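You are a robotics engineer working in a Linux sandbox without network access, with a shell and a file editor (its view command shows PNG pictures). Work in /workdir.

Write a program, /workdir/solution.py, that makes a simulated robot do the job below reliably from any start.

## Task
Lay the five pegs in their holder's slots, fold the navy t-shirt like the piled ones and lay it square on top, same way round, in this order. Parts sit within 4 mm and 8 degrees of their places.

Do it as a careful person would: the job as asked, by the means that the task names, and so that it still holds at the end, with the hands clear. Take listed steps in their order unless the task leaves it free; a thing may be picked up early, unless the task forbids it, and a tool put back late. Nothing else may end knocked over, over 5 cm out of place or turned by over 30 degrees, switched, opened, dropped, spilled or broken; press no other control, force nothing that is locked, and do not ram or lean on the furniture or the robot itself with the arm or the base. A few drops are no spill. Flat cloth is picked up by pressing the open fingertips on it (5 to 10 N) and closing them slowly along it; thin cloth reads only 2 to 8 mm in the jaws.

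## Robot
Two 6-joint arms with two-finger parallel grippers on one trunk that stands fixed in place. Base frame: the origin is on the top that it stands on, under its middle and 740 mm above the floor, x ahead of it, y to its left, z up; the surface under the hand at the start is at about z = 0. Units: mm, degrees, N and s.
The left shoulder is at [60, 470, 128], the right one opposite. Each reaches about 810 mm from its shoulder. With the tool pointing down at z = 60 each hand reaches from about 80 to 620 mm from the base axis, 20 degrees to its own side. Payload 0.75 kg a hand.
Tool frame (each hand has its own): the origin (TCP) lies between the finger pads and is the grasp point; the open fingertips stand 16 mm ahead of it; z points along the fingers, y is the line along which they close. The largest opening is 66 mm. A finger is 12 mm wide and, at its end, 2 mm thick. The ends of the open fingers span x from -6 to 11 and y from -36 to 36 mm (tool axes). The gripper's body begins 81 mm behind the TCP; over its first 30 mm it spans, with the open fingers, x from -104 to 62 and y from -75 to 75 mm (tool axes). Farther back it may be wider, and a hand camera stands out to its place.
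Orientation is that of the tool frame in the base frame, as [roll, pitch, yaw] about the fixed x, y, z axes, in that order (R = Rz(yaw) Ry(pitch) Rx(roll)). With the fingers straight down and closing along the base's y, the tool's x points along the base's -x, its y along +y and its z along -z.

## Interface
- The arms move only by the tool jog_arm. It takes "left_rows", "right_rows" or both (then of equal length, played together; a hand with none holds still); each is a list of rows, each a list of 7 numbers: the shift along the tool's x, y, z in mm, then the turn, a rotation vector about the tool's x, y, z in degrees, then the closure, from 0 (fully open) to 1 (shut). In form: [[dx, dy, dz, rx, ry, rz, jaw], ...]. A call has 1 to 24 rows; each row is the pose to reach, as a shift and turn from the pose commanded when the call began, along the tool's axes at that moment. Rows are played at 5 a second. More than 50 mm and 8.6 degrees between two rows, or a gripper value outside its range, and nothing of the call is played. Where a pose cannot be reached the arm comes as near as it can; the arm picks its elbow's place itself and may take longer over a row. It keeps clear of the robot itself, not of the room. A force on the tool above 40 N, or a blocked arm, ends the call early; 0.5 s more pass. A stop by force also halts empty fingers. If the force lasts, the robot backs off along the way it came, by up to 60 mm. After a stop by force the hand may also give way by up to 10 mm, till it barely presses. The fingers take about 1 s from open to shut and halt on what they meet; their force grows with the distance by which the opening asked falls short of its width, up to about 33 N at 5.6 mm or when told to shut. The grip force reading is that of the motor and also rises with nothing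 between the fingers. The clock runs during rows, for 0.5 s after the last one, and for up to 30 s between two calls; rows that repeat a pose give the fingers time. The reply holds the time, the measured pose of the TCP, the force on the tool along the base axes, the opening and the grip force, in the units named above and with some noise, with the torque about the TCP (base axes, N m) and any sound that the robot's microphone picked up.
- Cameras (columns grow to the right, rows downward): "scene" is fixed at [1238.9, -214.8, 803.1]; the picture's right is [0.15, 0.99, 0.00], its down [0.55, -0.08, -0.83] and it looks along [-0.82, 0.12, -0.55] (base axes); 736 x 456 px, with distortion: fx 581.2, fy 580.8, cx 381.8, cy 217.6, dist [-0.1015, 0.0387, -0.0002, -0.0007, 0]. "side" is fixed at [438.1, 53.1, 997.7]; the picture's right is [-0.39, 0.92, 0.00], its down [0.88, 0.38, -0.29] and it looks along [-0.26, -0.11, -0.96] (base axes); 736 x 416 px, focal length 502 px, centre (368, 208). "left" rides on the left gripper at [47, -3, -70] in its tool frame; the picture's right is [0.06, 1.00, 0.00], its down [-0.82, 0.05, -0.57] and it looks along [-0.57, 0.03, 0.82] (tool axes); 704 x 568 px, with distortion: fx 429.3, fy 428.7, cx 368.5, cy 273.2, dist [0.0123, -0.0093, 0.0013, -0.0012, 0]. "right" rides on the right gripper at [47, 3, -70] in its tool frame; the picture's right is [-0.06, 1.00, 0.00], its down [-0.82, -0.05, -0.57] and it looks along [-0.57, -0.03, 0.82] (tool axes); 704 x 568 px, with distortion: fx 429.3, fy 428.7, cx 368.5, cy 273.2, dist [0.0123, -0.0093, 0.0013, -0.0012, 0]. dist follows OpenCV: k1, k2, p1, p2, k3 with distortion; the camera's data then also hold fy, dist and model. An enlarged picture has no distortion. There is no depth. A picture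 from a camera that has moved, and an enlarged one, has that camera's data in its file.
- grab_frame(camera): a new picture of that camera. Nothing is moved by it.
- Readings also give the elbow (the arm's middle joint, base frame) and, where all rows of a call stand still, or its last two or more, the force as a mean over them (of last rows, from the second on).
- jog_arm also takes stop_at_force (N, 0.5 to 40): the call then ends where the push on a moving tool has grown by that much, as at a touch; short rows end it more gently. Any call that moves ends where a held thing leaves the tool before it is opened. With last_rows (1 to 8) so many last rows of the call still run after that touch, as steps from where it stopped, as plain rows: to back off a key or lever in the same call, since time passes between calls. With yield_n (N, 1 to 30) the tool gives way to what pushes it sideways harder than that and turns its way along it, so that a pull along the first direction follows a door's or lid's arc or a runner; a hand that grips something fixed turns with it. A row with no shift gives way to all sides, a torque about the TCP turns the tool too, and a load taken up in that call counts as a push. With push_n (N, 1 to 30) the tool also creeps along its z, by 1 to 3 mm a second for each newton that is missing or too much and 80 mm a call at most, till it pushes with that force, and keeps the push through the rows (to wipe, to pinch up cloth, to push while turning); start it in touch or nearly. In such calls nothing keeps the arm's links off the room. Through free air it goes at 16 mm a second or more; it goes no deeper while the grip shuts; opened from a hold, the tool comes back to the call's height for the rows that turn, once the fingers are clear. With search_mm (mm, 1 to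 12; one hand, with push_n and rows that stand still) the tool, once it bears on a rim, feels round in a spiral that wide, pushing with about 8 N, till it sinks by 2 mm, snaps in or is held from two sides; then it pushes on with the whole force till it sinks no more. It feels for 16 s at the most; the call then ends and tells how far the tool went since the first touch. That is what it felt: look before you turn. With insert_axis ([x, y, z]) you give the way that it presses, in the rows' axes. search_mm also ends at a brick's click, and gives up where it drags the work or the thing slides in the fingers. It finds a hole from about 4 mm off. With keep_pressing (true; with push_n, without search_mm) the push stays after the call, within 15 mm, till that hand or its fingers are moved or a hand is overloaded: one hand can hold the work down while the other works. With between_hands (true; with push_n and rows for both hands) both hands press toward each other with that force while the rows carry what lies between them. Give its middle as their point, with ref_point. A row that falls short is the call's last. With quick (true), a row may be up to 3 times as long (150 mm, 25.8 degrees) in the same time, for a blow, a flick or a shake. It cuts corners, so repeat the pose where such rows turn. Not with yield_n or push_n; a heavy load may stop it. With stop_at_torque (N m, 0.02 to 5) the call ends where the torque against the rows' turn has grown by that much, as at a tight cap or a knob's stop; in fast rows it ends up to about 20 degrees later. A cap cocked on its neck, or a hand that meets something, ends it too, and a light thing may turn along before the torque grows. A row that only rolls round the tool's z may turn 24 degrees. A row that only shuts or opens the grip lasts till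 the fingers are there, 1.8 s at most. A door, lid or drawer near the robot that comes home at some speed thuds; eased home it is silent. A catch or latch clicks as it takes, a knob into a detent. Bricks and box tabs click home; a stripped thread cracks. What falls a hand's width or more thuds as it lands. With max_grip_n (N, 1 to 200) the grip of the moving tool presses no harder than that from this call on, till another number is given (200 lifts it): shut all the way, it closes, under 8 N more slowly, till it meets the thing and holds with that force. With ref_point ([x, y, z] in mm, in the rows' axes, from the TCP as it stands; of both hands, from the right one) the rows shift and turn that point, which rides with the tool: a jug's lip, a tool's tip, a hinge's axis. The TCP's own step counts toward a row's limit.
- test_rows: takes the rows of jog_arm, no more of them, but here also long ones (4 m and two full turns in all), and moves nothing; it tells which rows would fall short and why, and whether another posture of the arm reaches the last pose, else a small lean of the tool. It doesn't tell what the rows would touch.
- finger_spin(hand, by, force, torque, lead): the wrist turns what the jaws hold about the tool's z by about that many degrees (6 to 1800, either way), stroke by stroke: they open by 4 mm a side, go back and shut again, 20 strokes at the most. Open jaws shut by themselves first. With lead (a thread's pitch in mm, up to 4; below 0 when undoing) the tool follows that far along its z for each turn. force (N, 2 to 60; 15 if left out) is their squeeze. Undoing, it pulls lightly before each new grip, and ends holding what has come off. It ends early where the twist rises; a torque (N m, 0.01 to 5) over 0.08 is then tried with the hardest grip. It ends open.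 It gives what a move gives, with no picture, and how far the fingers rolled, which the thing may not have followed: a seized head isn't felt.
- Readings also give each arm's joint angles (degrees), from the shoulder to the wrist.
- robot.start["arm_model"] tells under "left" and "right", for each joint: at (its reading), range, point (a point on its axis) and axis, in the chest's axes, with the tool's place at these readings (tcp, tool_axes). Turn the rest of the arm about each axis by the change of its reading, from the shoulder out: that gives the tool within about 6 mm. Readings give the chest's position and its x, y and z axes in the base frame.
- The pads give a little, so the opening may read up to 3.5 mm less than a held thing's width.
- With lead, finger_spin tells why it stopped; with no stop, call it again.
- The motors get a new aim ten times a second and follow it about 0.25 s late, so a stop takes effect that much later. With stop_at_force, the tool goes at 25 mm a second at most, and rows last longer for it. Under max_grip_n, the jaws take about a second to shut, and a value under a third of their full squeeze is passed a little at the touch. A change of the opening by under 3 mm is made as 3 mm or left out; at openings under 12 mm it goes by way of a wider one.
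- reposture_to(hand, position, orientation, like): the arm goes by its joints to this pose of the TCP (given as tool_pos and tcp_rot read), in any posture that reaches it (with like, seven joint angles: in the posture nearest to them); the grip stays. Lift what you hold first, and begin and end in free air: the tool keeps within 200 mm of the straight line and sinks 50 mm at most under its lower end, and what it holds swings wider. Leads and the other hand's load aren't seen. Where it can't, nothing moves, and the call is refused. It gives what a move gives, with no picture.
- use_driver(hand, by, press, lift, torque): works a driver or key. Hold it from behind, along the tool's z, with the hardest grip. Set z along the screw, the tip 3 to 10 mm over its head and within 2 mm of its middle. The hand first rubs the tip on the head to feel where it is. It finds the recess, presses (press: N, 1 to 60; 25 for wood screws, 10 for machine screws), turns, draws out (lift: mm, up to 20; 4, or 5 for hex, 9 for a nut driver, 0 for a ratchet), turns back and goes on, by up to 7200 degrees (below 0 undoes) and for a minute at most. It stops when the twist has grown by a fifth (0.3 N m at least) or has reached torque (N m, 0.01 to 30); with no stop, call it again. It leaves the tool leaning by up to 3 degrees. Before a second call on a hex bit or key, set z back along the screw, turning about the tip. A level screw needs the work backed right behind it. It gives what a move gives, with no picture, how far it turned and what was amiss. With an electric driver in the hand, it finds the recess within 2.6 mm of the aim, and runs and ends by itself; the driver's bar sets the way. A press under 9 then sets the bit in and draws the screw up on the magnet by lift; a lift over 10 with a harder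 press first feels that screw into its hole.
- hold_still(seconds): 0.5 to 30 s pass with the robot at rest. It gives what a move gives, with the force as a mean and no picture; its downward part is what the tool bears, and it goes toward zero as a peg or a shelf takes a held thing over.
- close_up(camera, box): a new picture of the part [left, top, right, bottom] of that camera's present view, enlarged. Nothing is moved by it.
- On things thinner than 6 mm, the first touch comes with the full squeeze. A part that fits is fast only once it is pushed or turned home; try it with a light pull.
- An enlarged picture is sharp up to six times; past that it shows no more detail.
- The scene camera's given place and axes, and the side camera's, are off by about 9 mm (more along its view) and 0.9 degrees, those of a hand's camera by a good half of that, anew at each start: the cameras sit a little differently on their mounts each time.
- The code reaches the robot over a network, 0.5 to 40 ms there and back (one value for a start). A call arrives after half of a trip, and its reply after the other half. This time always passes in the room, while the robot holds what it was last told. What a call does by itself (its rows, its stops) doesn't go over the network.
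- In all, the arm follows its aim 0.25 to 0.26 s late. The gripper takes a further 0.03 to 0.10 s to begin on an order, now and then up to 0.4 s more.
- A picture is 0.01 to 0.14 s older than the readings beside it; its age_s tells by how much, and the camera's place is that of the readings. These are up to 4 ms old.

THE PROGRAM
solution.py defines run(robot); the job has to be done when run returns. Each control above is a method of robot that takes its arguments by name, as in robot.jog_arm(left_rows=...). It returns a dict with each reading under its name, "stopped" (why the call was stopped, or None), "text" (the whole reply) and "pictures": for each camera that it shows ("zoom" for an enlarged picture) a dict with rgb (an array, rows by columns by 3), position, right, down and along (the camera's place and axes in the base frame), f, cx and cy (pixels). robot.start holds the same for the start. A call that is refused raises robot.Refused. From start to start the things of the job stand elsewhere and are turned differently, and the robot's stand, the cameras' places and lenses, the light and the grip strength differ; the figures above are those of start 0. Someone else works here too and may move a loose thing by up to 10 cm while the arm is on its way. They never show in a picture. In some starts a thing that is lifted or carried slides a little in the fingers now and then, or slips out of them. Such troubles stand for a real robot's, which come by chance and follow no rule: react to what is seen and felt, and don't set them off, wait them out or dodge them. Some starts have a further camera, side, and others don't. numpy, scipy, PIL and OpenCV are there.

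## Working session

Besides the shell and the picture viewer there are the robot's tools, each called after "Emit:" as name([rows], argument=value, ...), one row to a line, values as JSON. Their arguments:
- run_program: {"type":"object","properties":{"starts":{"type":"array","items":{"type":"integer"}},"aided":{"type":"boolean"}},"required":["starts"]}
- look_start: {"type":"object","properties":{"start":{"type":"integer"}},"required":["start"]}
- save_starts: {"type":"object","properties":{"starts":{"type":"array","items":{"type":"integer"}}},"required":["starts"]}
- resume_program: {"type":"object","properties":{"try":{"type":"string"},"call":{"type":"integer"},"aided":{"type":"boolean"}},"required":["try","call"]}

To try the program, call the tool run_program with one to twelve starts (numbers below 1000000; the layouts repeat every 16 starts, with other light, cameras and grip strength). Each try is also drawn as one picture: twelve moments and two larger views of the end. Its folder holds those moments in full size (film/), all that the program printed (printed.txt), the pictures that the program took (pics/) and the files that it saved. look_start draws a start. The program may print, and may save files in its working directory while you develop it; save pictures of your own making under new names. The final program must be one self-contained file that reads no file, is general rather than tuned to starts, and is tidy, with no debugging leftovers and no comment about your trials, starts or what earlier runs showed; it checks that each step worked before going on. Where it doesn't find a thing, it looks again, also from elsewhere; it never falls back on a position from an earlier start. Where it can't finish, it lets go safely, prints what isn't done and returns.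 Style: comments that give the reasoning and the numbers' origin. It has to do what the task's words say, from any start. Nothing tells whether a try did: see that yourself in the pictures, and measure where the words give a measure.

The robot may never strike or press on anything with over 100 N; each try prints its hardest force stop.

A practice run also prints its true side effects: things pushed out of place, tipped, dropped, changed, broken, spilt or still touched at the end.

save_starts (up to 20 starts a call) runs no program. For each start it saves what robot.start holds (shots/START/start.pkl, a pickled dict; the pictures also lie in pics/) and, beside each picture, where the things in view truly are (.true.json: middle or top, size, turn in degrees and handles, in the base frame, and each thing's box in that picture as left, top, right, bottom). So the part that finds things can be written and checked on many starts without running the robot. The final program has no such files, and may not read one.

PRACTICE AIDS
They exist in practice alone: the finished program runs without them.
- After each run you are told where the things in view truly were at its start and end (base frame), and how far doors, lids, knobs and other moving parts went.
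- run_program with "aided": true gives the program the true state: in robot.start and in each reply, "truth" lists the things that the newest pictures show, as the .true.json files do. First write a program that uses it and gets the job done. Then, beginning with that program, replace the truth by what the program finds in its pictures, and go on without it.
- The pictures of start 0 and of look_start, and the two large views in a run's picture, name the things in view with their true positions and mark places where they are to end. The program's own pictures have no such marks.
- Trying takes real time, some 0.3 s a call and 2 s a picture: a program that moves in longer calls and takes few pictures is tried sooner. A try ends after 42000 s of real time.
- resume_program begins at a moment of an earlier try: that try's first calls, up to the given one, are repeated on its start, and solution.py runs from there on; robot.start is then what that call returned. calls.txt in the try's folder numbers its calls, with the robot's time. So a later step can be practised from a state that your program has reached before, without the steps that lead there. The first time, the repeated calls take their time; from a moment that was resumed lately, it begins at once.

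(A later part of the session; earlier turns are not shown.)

```bash
cd /workdir && cat exp/lc.py && cat tools/top.py tools/see.sh tools/show.sh tools/lib.py tools/pic.py tools/mont.py
```

```text
# ---- cloth experiment helpers
class Fake:
    def __init__(s,robot):
        s._r=robot; st=dict(robot.start)
        if len(st.get('pictures') or {})<3: st['pictures']=pickle.load(open('/workdir/shots/0/start.pkl','rb'))['pictures']
        s.start=st
    def __getattr__(s,k): return getattr(s._r,k)
def boot(robot,state):
    global cell,hands,L,R
    cell=Cell(Fake(robot)); dev_start(cell); more=dev_load(cell,f'/workdir/runs/{state}.pkl'); hands=cell.hands; L,R=hands.both
    return more
def shirt():
    t=DEV['navy t-shirt']; return np.array(t['own_corners']),np.array(t['neck'])
def snap(*names):
    out=[]
    for n in names:
        try: out.append(cell.robot.grab_frame(camera=n))
        except cell.robot.Refused: pass
    t=DEV.get('navy t-shirt')
    if t: log('  SHIRT',np.array(t['own_corners']).astype(int).tolist(),t['neck'],t['lies_open'],t['top_z'])
def zoom(centre,half=330,z=0):
    v=View(cell.eyes.cameras['scene'],cell.robot.grab_frame(camera='scene')['pictures']['scene'])
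    u=v.project([(centre[0]+a*half*.8,centre[1]+b*half,h) for a in(-1,1) for b in(-1,1) for h in(0,z)]); lo=np.maximum(u.min(0),0); hi=np.minimum(u.max(0),v.rgb.shape[1::-1])
    cell.robot.close_up(camera='scene',box=[int(x) for x in(*lo,*hi)])
def mv(paths,**kw):
    if not hands.move(paths,**kw):
        log('   retry last leg'); hands.move({a:[{k:v for p in P for k,v in p.items() if k!='rows'}] for a,P in paths.items()},**kw)
def pinch_lean(arm,tip,yaw,want=25):
    for a in sorted(range(-38,49,2),key=lambda a:abs(abs(a)-want)+(6 if a<0 else 0)):
        if all(arm.reaches(tool_pose(at_height(tip,z),yaw,a*toward(yaw))) for z in(-8,40)): return a*toward(yaw)
    raise SystemExit(f'unreachable {arm.name} {tip} {yaw}')
def pinch(grips,opening=46,press=7,z=0,high=100,must=True,want=25,least=2):
    """grips: {arm:(place,yaw)}"""
    for k in range(3):
        mv({a:[cell.rise_step(a,high),step(at_height(p,high),yaw,pinch_lean(a,p,yaw,want),opening),step(at_height(p,z+16))] for a,(p,yaw) in grips.items()},stride=46)
        mv({a:[step(at_height(p,z+7))] for a,(p,yaw) in grips.items()})
        t=hands.clock
        hands.move({a:[step(rows=2),step(opening=16,rows=int(np.ceil((opening-16)/10.5))),step(opening=0)] for a in grips},push_n=press)
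        for a in grips: a.command=a.forward(a.joints); a.aim=dict(a.aim,tip=a.tip)
        if any(a.aim['opening']>1 for a in grips): mv({a:[step(opening=0,rows=2)] for a in grips})
        log('PINCH',k,round(hands.clock-t,1),[(a.name,a.width,a.tip,a.tip[:2]-grips[a][0][:2],round(float(a.aim['lean']@toward(a.aim['yaw'])))) for a in grips])
        grips={a:(np.array(p[:2])+5*toward(yaw),yaw) for a,(p,yaw) in grips.items() if a.width<least}
        if not grips or not must: return
        mv({a:[step(a.aim['tip']+(0,0,6),opening=opening,rows=3)] for a in grips}); high=z+30; opening+=6
    snap('side'); raise SystemExit('pinch missed')
def holding(*arms):
    if any(a.width<.6 for a in arms): snap('side'); raise SystemExit('lost')
def arc(a,b,height,z_end=22,n=6):
    a,b=np.array(a[:2],float),np.array(b[:2],float); out=[]
    for k in range(1,n+1):
        t=np.pi*k/n; out.append(step(at_height(a+(b-a)*(1-np.cos(t))/2,max(height*np.sin(t),z_end))))
    return out
def release(*arms,opening=30,up=90):
    mv({a:[step(opening=opening,rows=3),step(a.aim['tip']+(0,0,up))] for a in arms})
def run(robot):
    try: main(robot)
    except SystemExit as e: print('ABORT',e)
def save(name): dev_save(cell,name)
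def unit(v): v=np.asarray(v,float)[:2]; return v/norm(v)
def edge_at(view,p,d,z=4,reach=60):
    t=np.arange(-reach,reach,.5); pts=at_height(np.array(p[:2])+t[:,None]*np.array(d),z)
    m=view.sample(view.navy,pts[:,None])[:,0]>.5
    k=np.flatnonzero(m[:-1]&~m[1:]); k=k[np.argmin(np.abs(t[k]))]; return pts[k,:2]
def hover(arm,p,yaw,h=80,opening=66):
    mv({arm:[cell.rise_step(arm,h),step(at_height(p,h),yaw,pinch_lean(arm,p,yaw),opening),step(rows=1)]},stride=46); return cell.eyes.look(arm.name)
GRID=np.stack(np.meshgrid(np.arange(20,620,2.),np.arange(-400,700,2.),indexing='ij'),-1)
def navy_points(view,z=4,near=None):
    m=(view.sample(view.navy,at_height(GRID,z))>.5).astype('u1'); m=cv2.morphologyEx(m,cv2.MORPH_OPEN,disc(2))
    n,lab,st,_=cv2.connectedComponentsWithStats(m); return GRID[lab==1+np.argmax(st[1:,4])]
def extreme(pts,d):
    s=pts@d; return pts[s>s.max()-4].mean(0)
def local_mask(view,c,z=4,r=90):
    g=np.stack(np.meshgrid(*[np.arange(-r,r+1.)]*2,indexing='ij'),-1)+np.array(c[:2]); p=at_height(g,z)
    m=view.sample(view.navy,p)>.5; known=view.sample(~view.camera.fingers,p)>.99
    return g,m,known
def grip_near(view,target,yaw,opening=46,margin=6,spread=0):
    """nearest grip to target with both fingertips on the cloth"""
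    g,m,known=local_mask(view,target); depth=cv2.distanceTransform((m|~known).astype('u1'),cv2.DIST_L2,5); best=(1e9,)
    for dy in range(-spread,spread+1,5):
        ok=m.copy()
        for s in(-1,1):
            for a in(-5,5):
                o=s*(opening/2+1)*toward(yaw+dy+90)+a*toward(yaw+dy)
                ok&=cv2.warpAffine(depth,np.float32([[1,0,-o[1]],[0,1,-o[0]]]),depth.shape)>margin
        cost=np.where(ok,np.linalg.norm(g-target[:2],axis=-1)+.05*abs(dy),1e9); k=np.unravel_index(cost.argmin(),cost.shape)
        if cost[k]<best[0]: best=(cost[k],g[k],yaw+dy)
    log('GRIP',best); return best[1],best[2]
def corner(arm,H,d,yaw=None,spread=20,**kw):
    """hover over the rough corner H (pointing along d), find it again, plan a grip"""
    H=np.array(H[:2],float); yaw=heading(-d) if yaw is None else yaw
    v=hover(arm,H-20*d,yaw); g,m,known=local_mask(v,H); P=g[m&(np.linalg.norm(g-H,axis=-1)<50)]; H=extreme(P,d); log('CORNER',H)
    return grip_near(v,H,yaw,spread=spread,**kw)
def sync(calls,**openings):
    DEV['calls']=calls
    for a in hands.both:
        a.command=a.forward(a.joints); a.aim=dict(step_to(a.pose),opening=np.float64(0. if a.width<8 else a.width))
        a.aim['yaw']=a.bearing(a.tip)+wrap(a.aim['yaw']-a.bearing(a.tip))
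def scoop(arm,edge,inward,tilt=40,opening=50,deep=26,yaw=None):
    """lower finger slides under the edge; returns"""
    d=np.array(inward,float); s,c=np.sin(np.radians(tilt)),np.cos(np.radians(tilt)); e=np.array(edge[:2],float)
    yaw=heading(d)+90 if yaw is None else yaw
    def at(along,z,w): return at_height(e+d*(along+c*w/2),z+s*w/2)
    mv({arm:[cell.rise_step(arm,110),step(at(-18,70,opening),yaw,tilt*d,opening),step(at(-18,10,opening))]},stride=46)
    mv({arm:[step(at(-14,-1,opening),rows=2)]}); log('SCOOP down',arm.miss(),arm.force)
    mv({arm:[step(at(deep,-1,opening),rows=4)]}); cell.eyes.look(arm.name)
    mv({arm:[step(at(deep,1,16),opening=16,rows=3),step(at(deep,4,0),opening=0,rows=2)]}); log('SCOOP',arm.width,arm.tip,arm.force)
def piled():
    P=sorted([t for t in DEV['truth'] if t['name']=='piled t-shirt'],key=lambda t:t['centre'][2]); log('PILE',[(t['centre'],t['yaw']) for t in P])
    return [flat(t['centre'],t['yaw']-90) for t in P]
def stroke(arm,now,goal,half=(122,107),c=130,lean=25,z=9):
    rel=inverse(now)@goal; th=yaw_of(rel); v=toward(heading(rel[:2,3])-th/2); L_=norm(rel[:2,3])
    k=int(np.round(heading(v)/90))%4; n=toward(90*k); t=toward(90*k+90); d=half[k%2]; w=half[1-k%2]
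    cr=lambda a,b:a[0]*b[1]-a[1]*b[0]
    s=(c*c*np.radians(th)/L_+d*cr(n,v))/cr(t,v); log('STROKE side',k,'alpha',wrap(heading(v)-90*k),'s',s,'len',L_,'turn',th); s=np.clip(s,-(w-42),w-42)
    p=-(d+4)*n+s*t
    def at(f,back=0,h=z):
        mid=flat(f*L_*toward(heading(v)+f*th/2),f*th); P=now@mid; yaw=yaw_of(P)+90*k
        return step(at_height(carry(P,at_height(p-back*v,0)),h),yaw,lean*toward(yaw),66)
    mv({arm:[cell.rise_step(arm,150),at(0,35,150),at(0,35,z+6)]},stride=46)
    mv({arm:[at(0,30)]+[at(f) for f in np.linspace(0,1,5)]},stride=22); log('PUSHED',arm.miss(),arm.force); cell.eyes.look(arm.name)
    mv({arm:[at(1,25,z+10),at(1,25,150)]},stride=40)
def stroke(arm,now,k,length,turn,half=(122,107),c=140,lean=25,z=11):
    F=now@flat((0,0),90*k); d=half[k%2]; w=half[1-k%2]; s=np.clip(-c*c*np.radians(turn)/length,42-w,w-42); log('STROKE',k,length,turn,s)
    def at(f,back=0,h=z):
        P=F@flat(f*length*np.sinc(f*turn/360)*toward(f*turn/2),f*turn); yaw=yaw_of(P)
        return step(at_height(carry(P,(-d-4-back,s,0)),h),yaw,lean*toward(yaw),66)
    mv({arm:[cell.rise_step(arm,150),at(0,35,150),at(0,35,z+8)]},stride=46)
    mv({arm:[at(0,25)]+[at(f) for f in np.linspace(0,1,5)]},stride=22); log('PUSHED',arm.miss(),arm.force)
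    mv({arm:[at(1,25,z+10),at(1,25,150)]},stride=40)
#!/usr/bin/env python3
"""top.py run state cols call... : top-down maps (x down, y right, 100 mm grid) of pictures by call number -> v/m.png; env Z, BOX=x0,x1,y0,y1, RES"""
exec(open('/workdir/tools/lib.py').read())
from pic import pics
def topdown(v,z=3,box=(0,660,-350,750),res=0.8,gain=1.5):
    xs=np.arange(box[0],box[1],1/res); ys=np.arange(box[2],box[3],1/res)
    g=np.stack(np.meshgrid(xs,ys,indexing='ij'),-1)
    im=v.sample(v.rgb[...,::-1],at_height(g,z)); im=(255*(im.clip(0,255)/255)**(1/gain)).astype('u1')
    o=im.copy()
    for x in range(int(np.ceil(box[0]/100))*100,box[1],100):
        r=int((x-box[0])*res); cv2.line(o,(0,r),(o.shape[1],r),(255,255,255),1); cv2.putText(im,str(x),(2,r-2),0,0.4,(0,255,255),1); cv2.putText(o,str(x),(2,r-2),0,0.4,(0,255,255),1)
    for y in range(int(np.ceil(box[2]/100))*100,box[3],100):
        c=int((y-box[2])*res); cv2.line(o,(c,0),(c,o.shape[0]),(255,255,255),1); cv2.putText(im,str(y),(c+2,o.shape[0]-4),0,0.4,(0,255,255),1); cv2.putText(o,str(y),(c+2,o.shape[0]-4),0,0.4,(0,255,255),1)
    return cv2.addWeighted(im,.75,o,.25,0)
def anyview(r,f):
    n=os.path.basename(f)[:-4].split('_')[1]
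    if n=='zoom': r.cams['zoom']=r.cams['scene']
    if n not in r.cams: r.cams[n]=Camera(n)
    return r.view(f)
if __name__=='__main__':
    r=Run(sys.argv[1],sys.argv[2]); P=pics(sys.argv[1]); want=[]
    for a in sys.argv[4:]:
        lo,_,hi=a.partition('-'); want+=[c for c in P if int(lo)<=c<=int(hi or lo)]
    box=[int(x) for x in os.environ.get('BOX','0,660,-350,750').split(',')]
    ims=[topdown(anyview(r,P[c]),float(os.environ.get('Z',3)),box,float(os.environ.get('RES',.7))) for c in want]
    cv2.imwrite('/workdir/v/m.png',mont(ims,int(sys.argv[3]),ims[0].shape[1],[str(c) for c in want])); print(want)
#!/bin/bash
# see.sh state [box] : short log; hand pictures + top-down maps of the fixed cameras of the newest run -> v/m.png
cd /workdir; r=${RUN:-$(ls runs | sort | tail -1)}; date; echo $r; grep -v "^friction\|^    pic\|^    t=" runs/$r/log.txt | cut -c1-${CUT:-190}; grep '!!' runs/$r/log.txt | cut -c1-230; grep "^    t=" runs/$r/log.txt | tail -1 | cut -c1-40
python3 - "$r" "$1" "${2:-0,660,-250,400}" <<'PY'
import sys; sys.path.insert(0,'/workdir/tools'); A=sys.argv[1:]; sys.argv=sys.argv[:1]
from top import *
run,state,box=A; box=[int(x) for x in box.split(',')]
r=Run(run,state) if '/' not in state else Run(*state.split('/')); P=pics(run); ims=[]; W=int(os.environ.get('W',480))
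for c,f in P.items():
    if ('scene' in f or 'side' in f) and str(c) not in os.environ.get('RAW','').split(): ims.append(topdown(anyview(r,f),float(os.environ.get('Z',6)),box,W/(box[3]-box[2]),1.8))
    else: ims.append((255*(cv2.imread(f)/255.)**.65).astype('u1'))
cv2.imwrite('/workdir/v/m.png',mont(ims,min(len(ims),1920//W),W,[str(c) for c in P]))
PY
#!/bin/bash
# show.sh [cols] [width]: log + pictures of the newest run
cd /workdir; r=$(ls runs | sort | tail -1); date; echo $r; cut -c1-${CUT:-190} runs/$r/log.txt | grep -v "^friction\|^    pic" ; python3 tools/pic.py $r ${1:-3} ${2:-620} 0-9999
import sys, glob, pickle, json, time, os
sys.path.insert(0,'/workdir/tools')
from mont import mont
exec(''.join(open(f).read() for f in sorted(glob.glob('/workdir/src/[0-8]*.py'))))
np.set_printoptions(precision=1,suppress=True,linewidth=200)
log=print
class Run:
    def __init__(s,d,state='state'):
        s.d=f'/workdir/runs/{d}'; s.st=pickle.load(open(f'{s.d}/{state}.pkl' if '/' not in state else f'/workdir/runs/{state}.pkl','rb')); start=pickle.load(open('/workdir/shots/0/start.pkl','rb')); s.cams={}
        for n,c in s.st['cams'].items():
            arm=None
            if n!='scene': arm=Arm(n,start); arm.__dict__.update(s.st['arms'][n])
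            cam=s.cams[n]=Camera(n,arm); cam.errors[:]=c['errors']; cam.wood_samples=c['wood_samples']; cam.fingers=c['fingers']
    def files(s,cam=''): return sorted(glob.glob(f'{s.d}/pics/*{cam}.png'))
    def view(s,n):
        f=n if isinstance(n,str) else glob.glob(f'{s.d}/pics/{n:03d}_*.png')[0]
        p=json.load(open(f[:-4]+'.json')); p['rgb']=cv2.imread(f)[...,::-1].copy(); return View(s.cams[os.path.basename(f)[:-4].split('_')[1]],p)
def rectify(v,pose,z,half=(60,100),res=6):
    g=np.stack(np.meshgrid(np.arange(-half[1],half[1],1/res),np.arange(-half[0],half[0],1/res)),-1)[...,::-1]
    return v.sample(v.rgb[...,::-1],carry(pose,at_height(g,z))).clip(0,255).astype('u1')
#!/usr/bin/env python3
"""pic.py run cols width call... : montage of the pictures taken at these call numbers (a-b ranges allowed)"""
import sys, glob, re, cv2
sys.path.insert(0,'/workdir/tools')
from mont import mont
def pics(run):
    d=f'/workdir/runs/{run}'
    calls=[int(l.split()[1]) for l in open(d+'/log.txt') if l.strip().startswith('pic ')]
    fs=[f for f in sorted(glob.glob(d+'/pics/*.png'),key=lambda f:int(f.split('/')[-1].split('_')[0])) if not f.split('/')[-1].startswith('000')]
    return dict(zip(calls,fs[-len(calls):] if len(fs)>len(calls) else fs))
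if __name__=='__main__':
    P=pics(sys.argv[1]); want=[]
    for a in sys.argv[4:]:
        lo,_,hi=a.partition('-'); want+=[c for c in P if int(lo)<=c<=int(hi or lo)]
    cv2.imwrite('/workdir/v/m.png',mont([cv2.imread(P[c]) for c in want],int(sys.argv[2]),int(sys.argv[3]),[str(c) for c in want])); print(want)
#!/usr/bin/env python3
"""mont.py out cols width files..."""
import sys, cv2, numpy as np, os
def mont(ims, cols, w, labels=None):
    out=[]
    for k,im in enumerate(ims):
        im=cv2.resize(im,(w,int(round(im.shape[0]*w/im.shape[1]))),interpolation=cv2.INTER_AREA)
        if labels: cv2.putText(im,labels[k],(4,16),0,0.5,(0,0,0),3); cv2.putText(im,labels[k],(4,16),0,0.5,(0,255,255),1)
        out.append(im)
    rows=[]
    for i in range(0,len(out),cols):
        r=out[i:i+cols]; h=max(x.shape[0] for x in r)
        R=np.zeros((h,w*cols,3),np.uint8)
        for j,x in enumerate(r): R[:x.shape[0],j*w:(j+1)*w]=x
        rows.append(R)
    return np.vstack(rows)
if __name__=='__main__':
    fs=sys.argv[4:]
    cv2.imwrite(sys.argv[1],mont([cv2.imread(f) for f in fs],int(sys.argv[2]),int(sys.argv[3]),[os.path.basename(f)[:-4] for f in fs]))
```

```bash
cd /workdir && for f in 11 12 14 15 17 18; do echo "#### e$f"; cat exp/e$f.py; done
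```

```text
#### e11
def main(robot):
    boot(robot,'025_start0/s3')
    pinch({L:((256,222),-90),R:((262,-63),90)},opening=44,high=80)
    yl,yr=L.tip[1]+3,R.tip[1]-3
    mv({a:[step((250,y,70)),step((200,y,130)),step((125,y,60)),step((122,y,12))] for a,y in((L,yl),(R,yr))},stride=30)
    holding(L,R); snap('scene'); save('s1')
    release(L,R,opening=44); mv({a:[cell.rest_step(a)] for a in(L,R)},stride=48)
    snap('scene','side'); save('s2')
#### e12
def fold(arm,p,q,yaw,height,z_end=14,**kw):
    pinch({arm:(p,yaw)},high=60,**kw); a=arm.tip[:2]; q=np.array(q,float); q=q+(p-a)*(-1,1)
    mv({arm:arc(a,q,height,z_end)},stride=25); log('FOLD',a,q,arm.tip,arm.width)
    release(arm,opening=44,up=70)
def main(robot):
    boot(robot,'026_start0/s2')
    cell.view_from(L,vantage(L,(520,84),170))
    mv({L:[cell.rest_step(L)]},stride=48)
    fold(R,np.array((400,-135.)),(400,89),90,85)
    mv({R:[step((250,-250,150))]},stride=48); snap('scene')
    fold(L,np.array((400,303.)),(400,79),-90,85)
    mv({L:[step((250,400,150))]},stride=48); snap('scene')
    fold(R,np.array((128,-82.)),(128,46),90,50)
    mv({R:[step((250,-250,150))]},stride=48)
    fold(L,np.array((125,242.)),(125,130),-90,50)
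    mv({a:[cell.rest_step(a)] for a in(L,R)},stride=48)
    snap('scene','side'); save('s1')
#### e14
def fold(arm,edge,way,q,yaw,bite,out,height,**kw):
    op=bite+out; p=np.array(edge[:2],float)+(0,way*(bite-out)/2)-(6*toward(yaw))
    pinch({arm:(p,yaw)},high=60,opening=op,least=.8,**kw); a=arm.tip[:2]; q=np.array(q,float)
    mv({arm:arc(a,q,height,14)},stride=28); log('FOLD',a,q,arm.tip,arm.width)
    mv({arm:[step(opening=30,rows=2),step(at_height(q+(0,way*(bite+10)),14),rows=3),step(at_height(q+(0,way*(bite+10)),70))]})
def main(robot):
    boot(robot,'026_start0/s2')
    fold(R,(400,-158),1,(398,95),0,32,8,95)
    mv({R:[step((250,-250,150),120)]},stride=48)
    fold(L,(395,332),-1,(395,70),0,32,8,95)
    mv({L:[step((250,400,150),-120)]},stride=48); snap('scene','side'); save('s0')
    C,_=shirt()
    fold(R,C[1]+(8,0,0),1,(100,52),180,26,10,65)
    mv({R:[step((300,-250,150),60)]},stride=48)
    fold(L,C[0]+(8,0,0),-1,(95,116),-180,26,10,65)
    mv({L:[step((250,400,150),-60)]},stride=48); snap('scene','side'); save('s1')
#### e15
def main(robot):
    boot(robot,'029_start0/s1')
    pinch({L:((112,156),-90),R:((110,10),90)},opening=44,high=80,want=32)
    mv({a:arc(a.tip,(492,y),150,22,8) for a,y in((L,L.tip[1]-10),(R,R.tip[1]-14))},stride=35); log('W',L.width,R.width)
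    release(L,R,opening=40); mv({R:[cell.rest_step(R)],L:[step((300,350,200))]},stride=48)
    snap('scene','side'); save('s1')
    v=cell.eyes.look('side' if 0 else 'scene'); e=edge_at(v,(310,68),(-1,0),z=14); log('EDGE',e)
    pinch({L:((e[0]+15,68),-90)},opening=52,high=70,want=0,z=4,least=1); cell.eyes.look('left'); save('s2')
    mv({L:[step((380,68,130)),step((470,68,270)),step((400,200,310)),step((250,497,300),-86),step(rows=3)]},stride=35)
    snap('scene','side'); log('W',L.width); save('s3')
    mv({L:[step((290,499,262)),step((420,508,165)),step((528,516,58))]},stride=25)
    snap('scene'); release(L,opening=40); mv({L:[step((250,300,300))]},stride=48); snap('scene')
    cell.view_from(L,vantage(L,(412,508),300)); save('s4')
#### e17
def scoop2(arm,edge,d,tilt=40,opening=50,deep=30,yaw=None,z=1):
    d=np.array(d,float); s,c=np.sin(np.radians(tilt)),np.cos(np.radians(tilt)); e=np.array(edge[:2],float)
    def at(along,z,w): return at_height(e+d*(along+c*w/2),z+s*w/2)
    mv({arm:[cell.rise_step(arm,110),step(at(-18,70,opening),yaw,tilt*d,opening),step(at(-18,10,opening))]},stride=46)
    mv({arm:[step(at(-14,z,opening),rows=2)]}); log('SCOOP down',arm.miss(),arm.force)
    mv({arm:[step(at(deep,z,opening),rows=4)]}); log('SCOOP in',arm.miss(),arm.force); cell.eyes.look(arm.name)
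    mv({arm:[step(at(deep,z+2,16),opening=16,rows=3),step(at(deep,z+5,0),opening=0,rows=2)]}); log('SCOOP',arm.width,arm.tip,arm.force)
def main(robot):
    boot(robot,'029_start0/s1')
    pinch({L:((108,169),-90),R:((110,-10),90)},opening=44,high=80,want=32)
    yl,yr=L.tip[1],R.tip[1]
    mv({a:arc(a.tip,(485,y),150,26,8) for a,y in((L,yl-8),(R,yr-22))},stride=35); log('W',L.width,R.width)
    mv({a:[step(opening=30,rows=2),step(a.aim['tip']+(35,0,4),rows=3),step(a.aim['tip']+(35,0,80))] for a in(L,R)})
    mv({R:[cell.rest_step(R)],L:[step((300,350,200))]},stride=48)
    snap('scene','side'); save('s1')
    v=cell.eyes.look('scene'); d=toward(-41); e=extreme(navy_points(v,z=12),-d); log('CORNER',e)
    scoop2(L,e,d,yaw=-131); cell.eyes.look('left'); save('s2')
    g=L.tip[:2]
    mv({L:[step(at_height(g+d*40,120),lean=(0,0)),step(at_height(g+d*110,260)),step(at_height(g+d*130,350)),step((330,250,385),-90),step((298,393,385),-45),step(rows=3)]},stride=35)
    snap('scene','side'); log('W',L.width); save('s3')
    u=toward(45); p=np.array((298,393.))
    mv({L:[step(at_height(p+10*u,346)),step(at_height(p+60*u,315)),step(at_height(p+200*u,176))]},stride=25); snap('scene')
    mv({L:[step(at_height(p+270*u,95),lean=-30*u),step(at_height(p+295*u,60),lean=-40*u)]},stride=25)
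    snap('scene'); mv({L:[step(L.aim['tip']+(*(-8*u),8),opening=26,rows=2),step(L.aim['tip']+(*(40*u),20)),step(L.aim['tip']+(*(40*u),100))]})
    mv({L:[step((250,300,300),0,(0,0))]},stride=48); snap('scene'); zoom((412,508),200,80)
    cell.view_from(L,vantage(L,(412,508),300)); save('s4'); log([ (t['name'],t.get('centre')) for t in DEV['truth'] if 'peg' not in t['name']])
#### e18
def main(robot):
    boot(robot,'032_start0/s1')
    cell.view_from(L,vantage(L,(412,508),300)); home,top=piled()
    stroke(L,home,2,100,0,lean=10); cell.view_from(L,vantage(L,(320,508),300)); low,top=piled()
    stroke(L,low,3,178,-14)
    cell.view_from(L,vantage(L,(290,320),300)); snap('scene'); low,top=piled(); save('s2')
    v=cell.eyes.look('scene'); P=navy_points(v,z=12); a=extreme(P,toward(135)); b=extreme(P,toward(-135)); log('CORNERS',a,b)
    pinch({L:(a+(10,0),-90),R:(b+(10,-10),90)},opening=52,high=90,want=20,z=3); save('s3')
    gl,gr=L.tip,R.tip; D=gl[1]-gr[1]+6
    psi=yaw_of(top)
    def both(u,z,**k): return {L:step(at_height(carry(top,(u,D/2,0)),z),psi-90,**k),R:step(at_height(carry(top,(u,-D/2,0)),z),psi+90,**k)}
    def play(legs,**k): mv({a:[l[a] for l in legs] for a in(L,R)},**k)
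    up=lambda dx,z:{L:step((gl[0]+dx,gl[1]+3,z)),R:step((gr[0]+dx,gr[1]-3,z))}
    play([up(25,90),up(90,200),up(110,270),up(60,300),both(-115,295),{L:step(rows=2),R:step(rows=2)}],stride=35); snap('scene','side'); log('W',L.width,R.width); save('s4')
    play([both(-112,255),both(-70,228),both(40,125),both(88,75),both(104,56)],stride=28); snap('scene'); log('END',L.miss(),R.miss(),R.aim['lean'])
    play([both(104,56,opening=30,rows=2),both(130,60,rows=3),both(120,140)])
    cell.rest(R); cell.view_from(L,vantage(L,top[:2,3],300)); snap('scene','side'); zoom(top[:2,3],200,80); low,top=piled(); save('s5')
    stroke(L,low,0,100,0,lean=20); cell.view_from(L,vantage(L,top[:2,3]+(100,0),300)); low,top=piled()
    stroke(L,low,1,205,14,lean=32); cell.view_from(L,vantage(L,(412,508),300)); piled(); snap('scene'); save('s6')
```

```bash
cd /workdir && for f in 6 7 8 9 13 16; do echo "#### e$f"; cat exp/e$f.py; done; ls runs/025_start0 runs/025_start0/pics | head -60
```

```text
#### e6
def main(robot):
    boot(robot,'016_start0/s2'); d=np.array((0,1.))
    for x,opening,inside in((300,36,10),(240,24,15),(190,54,4)):
        v=hover(L,(x,262),0); e=edge_at(v,(x,262),d); log('EDGE',e)
        pinch({L:(e-inside*d,0)},opening=opening,high=50,must=False)
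        mv({L:[step(L.aim['tip']+(0,0,25)),step(rows=1)]}); cell.eyes.look('left'); log('W',L.width)
        mv({L:[step(L.aim['tip']+(0,8,-20)),step(opening=30,rows=3),step(at_height(L.aim['tip'],70))]})
    v=hover(L,(135,250),0); e=edge_at(v,(135,250),d); log('EDGE',e)
    pinch({L:(e-10*d,0)},opening=36,high=50)
    mv({L:arc(L.tip,e-118*d,45,14)}); cell.eyes.look('left'); release(L)
    mv({L:[step((200,420,200))]}); snap('scene','side'); save('s1')
#### e7
def main(robot):
    boot(robot,'018_start0/s1')
    pinch({R:corner(R,(312,8),np.array((-.2,-1.)))},opening=46,high=60)
    mv({L:[step((400,360,380)),step((480,400,380),-90,(0,-40))],R:[step((380,-50,200)),step((480,-80,380),90,(0,40))]},stride=46)
    holding(L,R); snap('scene')
    mv({L:[step((170,330,50),lean=(0,-30))],R:[step((170,-150,50),lean=(0,30))]})
    release(L); snap('scene','side'); save('s2')
    C,neck=shirt(); S=C[2]; d=toward(heading(S-neck)+20)
    pinch({L:corner(L,S,d,heading(d))},opening=46,high=60)
    mv({L:[step((350,150,250),-90,(0,0)),step((260,235,560),-90,(0,-30)),step(rows=3)],R:[step((230,-120,200)),step((260,-85,490),90,(0,30))]},stride=46)
    holding(L,R); snap('scene','side'); save('s3')
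    mv({L:[step((120,235,560)),step((150,235,500)),step((500,235,110)),step((560,235,25),lean=(0,-10))],R:[step((130,-85,490)),step((150,-85,430)),step((480,-85,40)),step((485,-85,25),lean=(0,10))]})
    release(L,R); mv({a:[cell.rest_step(a)] for a in(L,R)},stride=48)
    snap('scene','side'); save('s4')
#### e8
def main(robot):
    boot(robot,'018_start0/s1')
    for p,op in(((322,24),46),((335,48),60)):
        yaw=93
        mv({R:[step(at_height(p,60),yaw,pinch_lean(R,p,yaw),op),step(at_height(p,16))]},stride=46)
        mv({R:[step(at_height(p,8))]}); cell.eyes.look('right')
        for w in [op]+list(np.linspace(op,0,5)[1:]):
            r=cell.robot.jog_arm(right_rows=[[0,0,0,0,0,0,1-w/66]],push_n=6,keep_pressing=True); hands.take(r); log(r['clock'],R.tip,R.force,R.width,r['right_finger_force'],[l for l in r['text'].split('\n') if not l.startswith(('clock','left_','right_','chest'))]); cell.eyes.look('right')
        R.command=R.forward(R.joints); R.aim=dict(R.aim,tip=R.tip,opening=0.)
        mv({R:[step(R.tip+(0,0,25))]}); cell.eyes.look('right'); log('W',R.width)
        mv({R:[step(R.aim['tip']+(0,0,-15)),step(opening=40,rows=3),step(R.aim['tip']+(0,0,30))]})
#### e9
def main(robot):
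    boot(robot,'021_start0/s2'); sync(195)
    release(R)
    pinch({R:((452,32),95)},opening=46,high=60)
    mv({L:[step((200,330,200)),step((300,345,420),-90,(0,-30)),step((250,345,400)),step(rows=4)],R:[step((420,-20,150)),step((300,-115,420),90,(0,30)),step((250,-115,400))]},stride=46)
    holding(L,R); snap('scene','side'); save('s1')
    mv({a:[step((190,y,370)),step((240,y,330)),step((520,y,130)),step((520,y,25))] for a,y in((L,345),(R,-115))})
    snap('scene'); save('s2')
    release(L,R); mv({a:[cell.rest_step(a)] for a in(L,R)},stride=48)
    snap('scene','side'); save('s3')
#### e13
def fold(arm,edge,way,line,yaw,bite,out,**kw):
    """edge: point on the cloth's edge; way: +1 folds toward +y; line: y of the fold; bite: inner finger from the edge; out: outer finger beyond the edge"""
    op=bite+out; p=np.array(edge,float)+(0,way*(bite-out)/2)-(8*toward(yaw))
    pinch({arm:(p,yaw)},high=60,opening=op,least=.8,**kw); a=arm.tip[:2]; cell.eyes.look(arm.name)
    inner=a[1]+way*op/2; q=np.array((edge[0],2*(line-8*way)-inner)); r=abs(line-inner)
    mv({arm:arc(a,q,.8*r,12)},stride=25); log('FOLD',a,q,arm.tip,arm.width)
    mv({arm:[step(opening=30,rows=2),step(at_height(q+(0,way*(bite+10)),14),rows=3),step(at_height(q+(0,way*(bite+10)),70))]})
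def main(robot):
    boot(robot,'026_start0/s2')
    fold(R,(125,-86),1,-19,180,26,10)
    mv({R:[step((300,-250,150),60)]},stride=48)
    fold(L,(115,254),-1,187,-180,26,10)
    mv({L:[step((250,400,150),-60)]},stride=48); snap('scene','side')
    fold(R,(395,-156),1,-23,0,50,-8)
    mv({R:[step((250,-250,150))]},stride=48)
    fold(L,(390,328),-1,191,0,30,10)
    mv({a:[cell.rest_step(a)] for a in(L,R)},stride=48)
    snap('scene','side'); save('s1')
#### e16
def main(robot):
    boot(robot,'029_start0/s1')
    pinch({L:((497,152),-90),R:((495,-24),90)},opening=48,high=70,want=26); yl,yr=L.tip[1],R.tip[1]
    mv({a:[step((520,y+8,100)),step((540,y+12,195)),step((520,y+12,182)),step((443,y+12,190)),step((335,y+12,155)),step((268,y+12,75)),step((252,y+12,26))] for a,y in((L,yl+2),(R,yr-2))},stride=35); log('W',L.width,R.width)
    snap('side')
    mv({a:[step(opening=30,rows=2),step(a.aim['tip']+(-35,0,4),rows=3),step(a.aim['tip']+(-35,0,80))] for a in(L,R)})
    mv({R:[cell.rest_step(R)],L:[step((300,350,200),0)]},stride=48)
    snap('scene','side'); save('s1')
    v=cell.eyes.look('scene'); P=navy_points(v,z=14); c=P.mean(0); e=edge_at(v,(c[0],180),(0,1),z=14); log('EDGE',c,e)
    scoop(L,e,(0,-1)); cell.eyes.look('left'); save('s2')
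    mv({L:[step((380,215,35)),step((415,270,50)),step((420,330,110)),step((418,420,135),4)]},stride=25)
    snap('scene','side'); log('W',L.width); save('s3')
    mv({L:[step((416,455,110)),step((413,500,62)),step((406,592,52))]},stride=25)
    snap('scene'); mv({L:[step(L.aim['tip']+(0,-8,10),opening=26,rows=2),step(L.aim['tip']+(0,40,22)),step(L.aim['tip']+(0,40,100))]}); mv({L:[step((250,300,300),0,(0,0))]},stride=48); snap('scene')
    cell.view_from(L,vantage(L,(412,508),300)); save('s4')
runs/025_start0:
calls.txt
film
film.png
log.txt
pics
printed.txt
s1.pkl
s2.pkl
s3.pkl
solution.py

runs/025_start0/pics:
244_scene.json
244_scene.png
245_side.json
245_side.png
247_scene.json
247_scene.png
250_scene.json
250_scene.png
251_side.json
251_side.png
```

```bash
cd /workdir && for r in 014 015 016 021 022 023 025 026; do echo "#### $r"; grep -v "^friction\|^    pic\|^    t=" runs/${r}_start0/log.txt | cut -c1-200;  grep "^    t=" runs/${r}_start0/log.txt | sed -n '1p;$p' | cut -c1-60; done
```

```text
#### 014
  SHIRT [[427, 272, 6], [398, 227, 2], [363, 286, 1], [363, 106, 7]] [329.0, 216.0, 2.0] 0.2 80.0
PINCH [('left', 3.1, array([369.2, 127.3,   3.2]))]
  SHIRT [[334, -72, 247], [298, -76, 88], [368, -50, 142], [302, -43, 574]] [295.0, -26.0, 385.0] 0.12 619.0
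  SHIRT [[325, 121, 17], [280, -18, 2], [394, 72, 1], [293, 408, 168]] [291.0, 255.0, 2.0] 0.39 185.0
SAVED s1 after call 189
PINCH [('right', 3.8, array([278.4,   5.1,   4. ]))]
  SHIRT [[418, -6, 221], [411, -177, 343], [463, -49, 103], [438, 363, 397]] [448.0, 209.0, 196.0] 0.16 417.0
  SHIRT [[315, -15, 2], [217, -171, 35], [478, -49, 6], [235, 365, 84]] [366.0, 209.0, 2.0] 0.46 99.0
SAVED s2 after call 197
PINCH [('left', 2.1, array([476.5, -37.1,   5.4]))]
  SHIRT [[326, -36, 2], [219, -179, 30], [492, -48, 9], [220, 146, 26]] [337.0, 188.0, 2.0] 0.45 95.0
SAVED s3 after call 204
  SHIRT [[365, -73, 289], [337, -130, 453], [333, 256, 501], [324, 16, 98]] [343.0, 209.0, 300.0] 0.13 534.0
SAVED s4 after call 208
    t=286.2 w=201 #180 n=17 l tip=[364.3 131.   26.4] miss=[
    t=343.5 w=736 #206 n=16 r tip=[ 327.4 -123.2  514.6] mis
#### 015
  SHIRT [[319, -23, 2], [192, -167, 3], [481, -48, 6], [182, 258, 1]] [360.0, 204.0, 2.0] 0.61 51.0
PINCH [('left', 0.0, array([240.6, 263.4,   2.7])), ('right', 1.8, array([418.3,  81.4,   4.3]))]
  SHIRT [[320, -22, 2], [192, -168, 2], [487, -44, 12], [201, 270, 1]] [369.0, 209.0, 2.0] 0.62 50.0
   retry last leg
  SHIRT [[175, 32, 2], [11, -79, 44], [130, -78, 330], [187, -22, 74]] [126.0, -65.0, 337.0] 0.12 466.0
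SAVED s1 after call 208
  SHIRT [[178, 32, 2], [140, -93, 2], [444, -42, 1], [257, 21, 1]] [424.0, -28.0, 2.0] 0.36 46.0
SAVED s2 after call 213
PINCH [('left', 4.5, array([245. ,   1.9,   9.5]))]
  SHIRT [[195, 98, 2], [135, -34, 2], [442, -38, 1], [277, 82, 1]] [418.0, -12.0, 2.0] 0.39 48.0
PINCH [('right', 2.8, array([434.2, -22.3,  10.5]))]
  SHIRT [[312, -76, 2], [150, -126, 2], [372, -321, 24], [334, -161, 1]] [379.0, -321.0, 2.0] 0.4 51.0
  SHIRT [[312, -76, 2], [150, -126, 2], [372, -321, 24], [334, -161, 1]] [379.0, -321.0, 2.0] 0.4 51.0
SAVED s3 after call 228
PINCH [('left', 0.0, array([334.9, -87.4,   5.2]))]
  SHIRT [[312, -76, 2], [150, -125, 2], [373, -318, 23], [334, -158, 1]] [379.0, -321.0, 2.0] 0.4 54.0
PINCH [('right', 2.1, array([ 176.8, -110.6,    3.7]))]
  SHIRT [[318, -62, 2], [183, -12, 2], [350, -302, 32], [335, -154, 1]] [373.0, -319.0, 2.0] 0.39 57.0
  SHIRT [[318, -62, 2], [183, -12, 2], [350, -302, 32], [335, -154, 1]] [373.0, -319.0, 2.0] 0.39 57.0
SAVED s4 after call 245
    t=322.6 w=327 #198 n=3 l tip=[186.1 333.   21.2] miss=[ 
    t=413.1 w=948 #243 n=5 r tip=[ 324.3 -172.8  214.7] miss
#### 016
PINCH [('left', 2.8, array([221.8, 225.9,   2.8])), ('right', 2.4, array([409.6,  79.1,   4.8]))]
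  SHIRT [[320, -22, 2], [192, -168, 2], [486, -36, 7], [193, 259, 1]] [360.0, 208.0, 2.0] 0.59 50.0
  SHIRT [[25, 238, 37], [46, -27, 27], [137, -45, 319], [167, 212, 331]] [165.0, 114.0, 424.0] 0.22 471.0
SAVED s1 after call 211
  SHIRT [[120, 242, 5], [130, -10, 14], [430, -48, 1], [476, 264, 1]] [564.0, 118.0, 2.0] 0.75 38.0
SAVED s2 after call 216
PRINT ABORT not flat
    t=332.6 w=30 #205 n=17 l tip=[218.8 231.4  15.3] miss=[-
    t=350.5 w=141 #214 n=16 r tip=[ 270.3 -499.   303.6] mis
#### 021
CORNER [303.5   3.8]
GRIP (np.float64(27.452941017470888), array([319.5,  25.8]), 83.69006752597979)
PINCH [('right', 1.8, array([321.2,  31.8,   2.3]))]
  SHIRT [[444, 96, 135], [474, -79, 323], [505, 49, 40], [484, 416, 364]] [512.0, 306.0, 149.0] 0.22 389.0
  SHIRT [[318, 54, 2], [204, -128, 6], [488, 27, 1], [130, 345, 11]] [379.0, 282.0, 2.0] 0.62 59.0
SAVED s2 after call 198
CORNER [482.   11.1]
GRIP (np.float64(29.568883707497267), array([456. ,  24.1]), -56.85566683709651)
PINCH [('left', 4.2, array([458.4,  21.6,   3.9]))]
  SHIRT [[330, -66, 203], [278, -87, 438], [268, 216, 561], [217, 200, 55]] [328.0, 270.0, 298.0] 0.21 580.0
SAVED s3 after call 206
   retry last leg
  SHIRT [[311, -72, 2], [467, -91, 3], [590, 238, -12], [109, 204, 3]] [367.0, 314.0, 2.0] 0.76 37.0
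SAVED s4 after call 212
    t=308.2 w=22 #188 n=15 r tip=[315.8  29.1  83.1] miss=[-
    t=347.8 w=348 #210 n=13 r tip=[ 264.6 -506.1  300.1] mis
#### 022
    t=322.4 w=178 #196 n=6 r tip=[ 167.6 -145.1  142. ] miss
    t=325.0 w=197 #197 n=10 r tip=[461.6  27.4  87.7] miss=[
#### 023
PINCH [('right', 0.0, array([454.5,  36.7,   4.6]))]
  SHIRT [[318, 54, 2], [208, -128, 2], [489, 32, 1], [169, 350, 43]] [379.0, 283.0, 2.0] 0.61 66.0
PRINT ABORT pinch missed
    t=322.4 w=47 #196 n=6 r tip=[ 167.6 -144.9  142. ] miss=
    t=329.0 w=113 #199 n=6 r tip=[454.5  36.7   4.6] miss=[-
#### 025
PINCH 0 7.0 [('right', 0.0, array([453.4,  45.4,   4.7]), array([ 1.4, 13.4]), 24)]
PINCH 1 3.0 [('right', 3.5, array([448.7,  53. ,   4.8]), array([-2.9, 16. ]), 24)]
  SHIRT [[282, 240, 40], [259, -84, 51], [256, -128, 381], [256, 362, 391]] [300.0, 109.0, 291.0] 0.18 412.0
SAVED s1 after call 206
  SHIRT [[226, 248, 10], [233, -89, 12], [518, -128, 8], [523, 364, 13]] [582.0, 108.0, -45.0] 0.73 36.0
SAVED s2 after call 208
  SHIRT [[226, 248, 10], [233, -89, 12], [516, -128, 8], [524, 366, 13]] [577.0, 108.0, -48.0] 0.73 38.0
SAVED s3 after call 212
    t=322.4 w=35 #196 n=6 r tip=[ 167.6 -144.9  142. ] miss=
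    t=353.2 w=220 #210 n=14 r tip=[ 267.1 -496.4  301. ] mis
#### 026
PINCH 0 7.2 [('left', 4.9, array([258.9, 214.9,   5.5]), array([ 2.9, -7.1]), 24), ('right', 3.8, array([259.2, -50.7,   4.5]), array([-2.8, 12.3]), 24)]
  SHIRT [[101, 249, 7], [106, -78, 13], [441, -165, 1], [448, 351, 1]] [549.0, 87.0, 2.0] 0.92 28.0
SAVED s1 after call 217
  SHIRT [[82, 250, 3], [96, -84, 4], [441, -165, 1], [448, 351, 1]] [549.0, 87.0, 2.0] 0.93 24.0
SAVED s2 after call 221
    t=357.2 w=338 #213 n=16 l tip=[255.7 219.4  12. ] miss=[
    t=373.2 w=441 #219 n=13 r tip=[ 271.8 -498.8  295.3] mis
```

```bash
cd /workdir && cat exp/e5.py exp/e4.py; for r in 014 018 019; do echo "### $r"; sed -n '/^def main/,$p' runs/${r}_start0/solution.py; done; cat runs/026_start0/calls.txt | sed -n '178,225p' | cut -c1-140; ls runs/0{14,18,21,25,26}_start0/pics | grep png
```

```text
def main(robot):
    boot(robot,'014_start0/s2'); DEV['calls']=200
    for a,t in((L,(185,335,110)),(R,(185,-160,120))):
        a.aim=dict(a.aim,tip=np.array(t,float),lean=np.array((0,-10.*a.side)),opening=30.); hands.anchor(a)
    pinch({L:((220,230),0),R:((408,68),107)})
    snap('side')
    mv({L:[step((225,235,150)),step((260,255,440),-70),step((110,255,440))],R:[step((400,70,150)),step((260,-15,440),75,(0,0)),step((110,-15,440))]})
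    holding(L,R); snap('scene','side'); save('s1')
    mv({a:[step((150,y,400)),step((520,y,22))] for a,y in((L,255),(R,-15))})
    release(L,R); mv({a:[cell.rest_step(a)] for a in(L,R)},stride=48)
    snap('scene','side'); save('s2')
    if DEV['navy t-shirt']['lies_open']<.8: raise SystemExit('not flat')
    C,neck=shirt(); hem=(C[0]+C[1])[:2]/2; v=unit(hem-neck[:2]); u=unit(C[0]-C[1])
    for arm,S,s in((L,C[3],1),(R,C[2],-1)):
        g=S[:2]-s*u*34+v*10; off=(g-hem)@u; end=g+2*(s*105-off)*u+s*u*12
        pinch({arm:(g,heading(-v))},high=70)
        mv({arm:arc(g,end,0.6*norm(end-g)/2)}); release(arm); mv({arm:[step(arm.aim['tip']+(-60,s*220,100))]},stride=48)
        snap('side')
    snap('scene'); save('s3')
def run(robot):
    boot(robot,'012_start0/state'); snap('scene')
    C,neck=shirt(); d=unit(np.array(DEV['navy t-shirt']['centre'])-C[3]); g=C[3,:2]+22*d
    pinch({L:(g,heading(d),(0,0))},high=150)
    mv({L:[step((*g,120)),step((330,150,350),-60),step((330,100,660),-60),step((300,-60,600)),step(rows=3)]})
    snap('scene')
    mv({L:[step((300,0,480)),step((300,180,300),lean=(0,-50)),step((300,380,170),lean=(0,-40))]})
    snap('scene','side'); save('s1')
    C,neck=shirt(); H=C[1]; d=unit(L.tip-H)
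    pinch({R:(H[:2]+20*d,heading(d),(0,0))},opening=50)
    mv({L:[step((350,380,300)),step((430,340,400),-90,(0,-40))],R:[step((350,-100,200)),step((430,-170,400),90,(0,40))]})
    snap('scene')
    mv({L:[step((450,340,330)),step((230,340,80),lean=(0,-30))],R:[step((450,-170,330)),step((230,-170,80),lean=(0,30))]})
    snap('scene','side'); save('s2')
    mv({L:[step(opening=40),step((230,340,200))]})
    C,neck=shirt(); S=C[2]; d=unit(neck-S)
    pinch({L:(S[:2]+20*d,heading(d),(0,0))})
    snap('scene','side'); save('s3')
    mv({L:[step((380,120,250),-90),step((330,250,520),-90,(0,-30))],R:[step((280,-170,250)),step((330,-130,520),90,(0,30))]})
    snap('scene','side'); save('s4')
### 014
### 018
def main(robot):
    boot(robot,'012_start0/state'); snap('scene')
    C,neck=shirt(); d=unit(np.array(DEV['navy t-shirt']['centre'])-C[3]); g=C[3,:2]+20*d
    pinch({L:(g,heading(d))},high=150,z=4)
    mv({L:[step((*g,120)),step((330,120,350),-60),step((330,0,620),-60),step((330,-110,600)),step(rows=3)]},stride=46)
    snap('scene')
    mv({L:[step((330,330,350),lean=(0,-50))]})
    snap('side'); save('s1')
    v=cell.eyes.look('scene'); P=navy_points(v); P=P[P[:,0]>200]; H=extreme(P,np.array((0,-1.))); log('H',H,shirt()[0][1])
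    v=hover(R,H,90); P=navy_points(v); P=P[np.linalg.norm(P-H,axis=1)<60]; H=extreme(P,np.array((0,-1.))); d=unit(P.mean(0)-H); log('H',H,d)
    pinch({R:(H+20*d,heading(d))},opening=50,high=60)
    mv({L:[step((400,360,380)),step((480,400,380),-90,(0,-40))],R:[step((380,-50,200)),step((480,-90,380),90,(0,40))]},stride=46)
    holding(L,R); snap('scene')
    mv({L:[step((170,340,50),lean=(0,-30))],R:[step((170,-150,50),lean=(0,30))]})
    release(L); snap('scene','side'); save('s2')
    C,neck=shirt(); S=C[2]; d=unit(C[2]*0+neck-S); d=toward(heading(d)+25)
    hover(L,S[:2]+22*d,heading(d))
    pinch({L:(S[:2]+22*d,heading(d))},high=60)
    mv({L:[step((350,150,250),-90,(0,0)),step((260,235,560),-90,(0,-30)),step(rows=3)],R:[step((230,-120,200)),step((260,-95,490),90,(0,30))]},stride=46)
    holding(L,R); snap('scene','side'); save('s3')
    mv({L:[step((120,235,560)),step((150,235,500)),step((500,235,110)),step((560,235,25),lean=(0,-10))],R:[step((130,-95,490)),step((150,-95,430)),step((480,-95,40)),step((485,-95,25),lean=(0,10))]})
    release(L,R); mv({a:[cell.rest_step(a)] for a in(L,R)},stride=48)
    snap('scene','side'); save('s4')
### 019
def main(robot):
    boot(robot,'018_start0/s1')
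    pinch({R:corner(R,(312,8),np.array((-.2,-1.)))},opening=46,high=60)
    mv({L:[step((400,360,380)),step((480,400,380),-90,(0,-40))],R:[step((380,-50,200)),step((480,-80,380),90,(0,40))]},stride=46)
    holding(L,R); snap('scene')
    mv({L:[step((170,330,50),lean=(0,-30))],R:[step((170,-150,50),lean=(0,30))]})
    release(L); snap('scene','side'); save('s2')
    C,neck=shirt(); S=C[2]; d=toward(heading(S-neck)+20)
    pinch({L:corner(L,S,d,heading(d))},opening=46,high=60)
    mv({L:[step((350,150,250),-90,(0,0)),step((260,235,560),-90,(0,-30)),step(rows=3)],R:[step((230,-120,200)),step((260,-85,490),90,(0,30))]},stride=46)
    holding(L,R); snap('scene','side'); save('s3')
    mv({L:[step((120,235,560)),step((150,235,500)),step((500,235,110)),step((560,235,25),lean=(0,-10))],R:[step((130,-85,490)),step((150,-85,430)),step((480,-85,40)),step((485,-85,25),lean=(0,10))]})
    release(L,R); mv({a:[cell.rest_step(a)] for a in(L,R)},stride=48)
    snap('scene','side'); save('s4')
178 282.2 s jog_arm
179 282.3 s grab_frame
180 286.5 s jog_arm
181 287.2 s jog_arm
182 289.6 s jog_arm
183 295.1 s jog_arm
184 300.1 s jog_arm
185 300.1 s grab_frame
186 304.5 s jog_arm
187 304.6 s grab_frame
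188 308.2 s jog_arm
189 308.2 s grab_frame
190 309.6 s jog_arm
191 310.5 s jog_arm
192 313.2 s jog_arm
193 316.8 s jog_arm
194 316.9 s grab_frame
195 320.0 s jog_arm
196 322.4 s jog_arm
197 325.7 s jog_arm
198 326.4 s jog_arm
199 333.4 s jog_arm
200 334.5 s jog_arm
201 335.7 s jog_arm
202 336.4 s jog_arm
203 339.4 s jog_arm
204 343.8 s jog_arm
205 343.8 s grab_frame
206 343.9 s grab_frame
207 347.6 s jog_arm
208 347.7 s grab_frame
209 349.9 s jog_arm
210 353.2 s jog_arm
211 353.3 s grab_frame
212 353.3 s grab_frame
213 357.2 s jog_arm
214 357.9 s jog_arm
215 365.1 s jog_arm
216 368.0 s jog_arm
217 368.1 s grab_frame
218 370.1 s jog_arm
219 373.2 s jog_arm
220 373.2 s grab_frame
221 373.3 s grab_frame
211_scene.png
219_scene.png
221_scene.png
222_side.png
227_scene.png
229_scene.png
230_side.png
236_scene.png
237_side.png
240_scene.png
241_side.png
212_scene.png
219_scene.png
221_side.png
222_scene.png
224_right.png
231_side.png
223_side.png
225_right.png
230_scene.png
233_scene.png
234_side.png
236_left.png
241_scene.png
242_side.png
247_scene.png
248_side.png
244_scene.png
245_side.png
247_scene.png
250_scene.png
251_side.png
253_side.png
258_scene.png
261_scene.png
262_side.png
```

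```bash
cd /workdir && python3 tools/mont.py v/m.png 3 640 runs/018_start0/pics/{212_scene,219_scene,221_side}.png runs/021_start0/pics/{230_scene,233_scene,234_side}.png runs/025_start0/pics/{244_scene,245_side,251_side}.png runs/026_start0/pics/262_side.png && grep -v "^friction\|^    pic" runs/018_start0/log.txt | cut -c1-200 | head -20
```

```text
  SHIRT [[427, 272, 6], [398, 227, 2], [363, 286, 1], [363, 106, 7]] [329.0, 216.0, 2.0] 0.2 80.0
    t=286.5 w=7 #180 n=18 l tip=[363.3 129.8  16.9] miss=[-0.8  3.9 -3.1] F=[ 0.  -0.7  1.1] w=45.5
    t=287.2 w=11 #181 n=1 l tip=[363.5 127.7  10.1] miss=[-0.6  1.7 -1.9] F=[-2.6  3.4  0.7] w=45.5
    t=289.6 w=28 #182 n=6 l tip=[367.4 124.5   3.3] miss=[ 3.3 -1.4 -8.7] F=[-0.1 -0.1 10.7] w=3.1
PINCH [('left', 3.1, array([367.4, 124.5,   3.3]))]
    t=295.1 w=80 #183 n=24 l tip=[333.4 120.  332.6] miss=[ 1.7 -0.3 -6.4] F=[-0.6  1.2 -3.2] w=3.1
    t=300.1 w=119 #184 n=22 l tip=[ 334.5 -112.6  594.2] miss=[ 4.5 -2.6 -5.8] F=[-3.7  6.7 -5.4] w=3.1
  SHIRT [[359, -134, 236], [315, -115, 77], [395, -16, 139], [340, -114, 572]] [323.0, -88.0, 372.0] 0.12 614.0
    t=304.5 w=154 #186 n=19 l tip=[331.5 330.3 346.5] miss=[ 1.5  0.3 -3.5] F=[3.2 1.1 1.5] w=3.1
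  SHIRT [[340, 241, 13], [303, 12, 2], [402, 155, 1], [324, 344, 335]] [319.0, 352.0, 110.0] 0.27 360.0
SAVED s1 after call 187
H [315.7  15.4] [303.  13.   2.]
    t=308.2 w=181 #189 n=15 r tip=[316.6  15.7  82. ] miss=[0.9 0.4 2. ] F=[-1.3 -1.7 -0.3] w=66.1
H [312.5   5.5] [0.3 0.9]
    t=310.1 w=192 #191 n=6 r tip=[319.9  24.4  17.6] miss=[ 1.  -0.1  1.6] F=[ 0.  -0.2  0.6] w=49.7
    t=310.8 w=196 #192 n=1 r tip=[318.6  24.8   8.3] miss=[-0.3  0.4  0.3] F=[1.4 0.2 0.9] w=49.7
    t=318.0 w=249 #193 n=6 r tip=[320.1  30.    2.1] miss=[ 1.2  5.6 -5.9] F=[-0.4 -1.8  7. ] w=1.0
PINCH [('right', 1.0, array([320.1,  30. ,   2.1]))]
    t=319.9 w=262 #194 n=14 l tip=[371.7 347.2 360.6] miss=[-108.3  -52.8  -19.4] F=[ 0.5 -0.2  0.7] w=3.1 !! stopped in row 4 (right hand): the held thing left the tool; the commanded pose is now the
    t=319.9 w=262 #194 n=14 r tip=[349.9 -14.2 108.6] miss=[-130.1   75.8 -271.4] F=[-1.7 -2.2 -1. ] w=0.3 !! stopped in row 4 (right hand): the held thing left the tool; the commanded pose is now the
```

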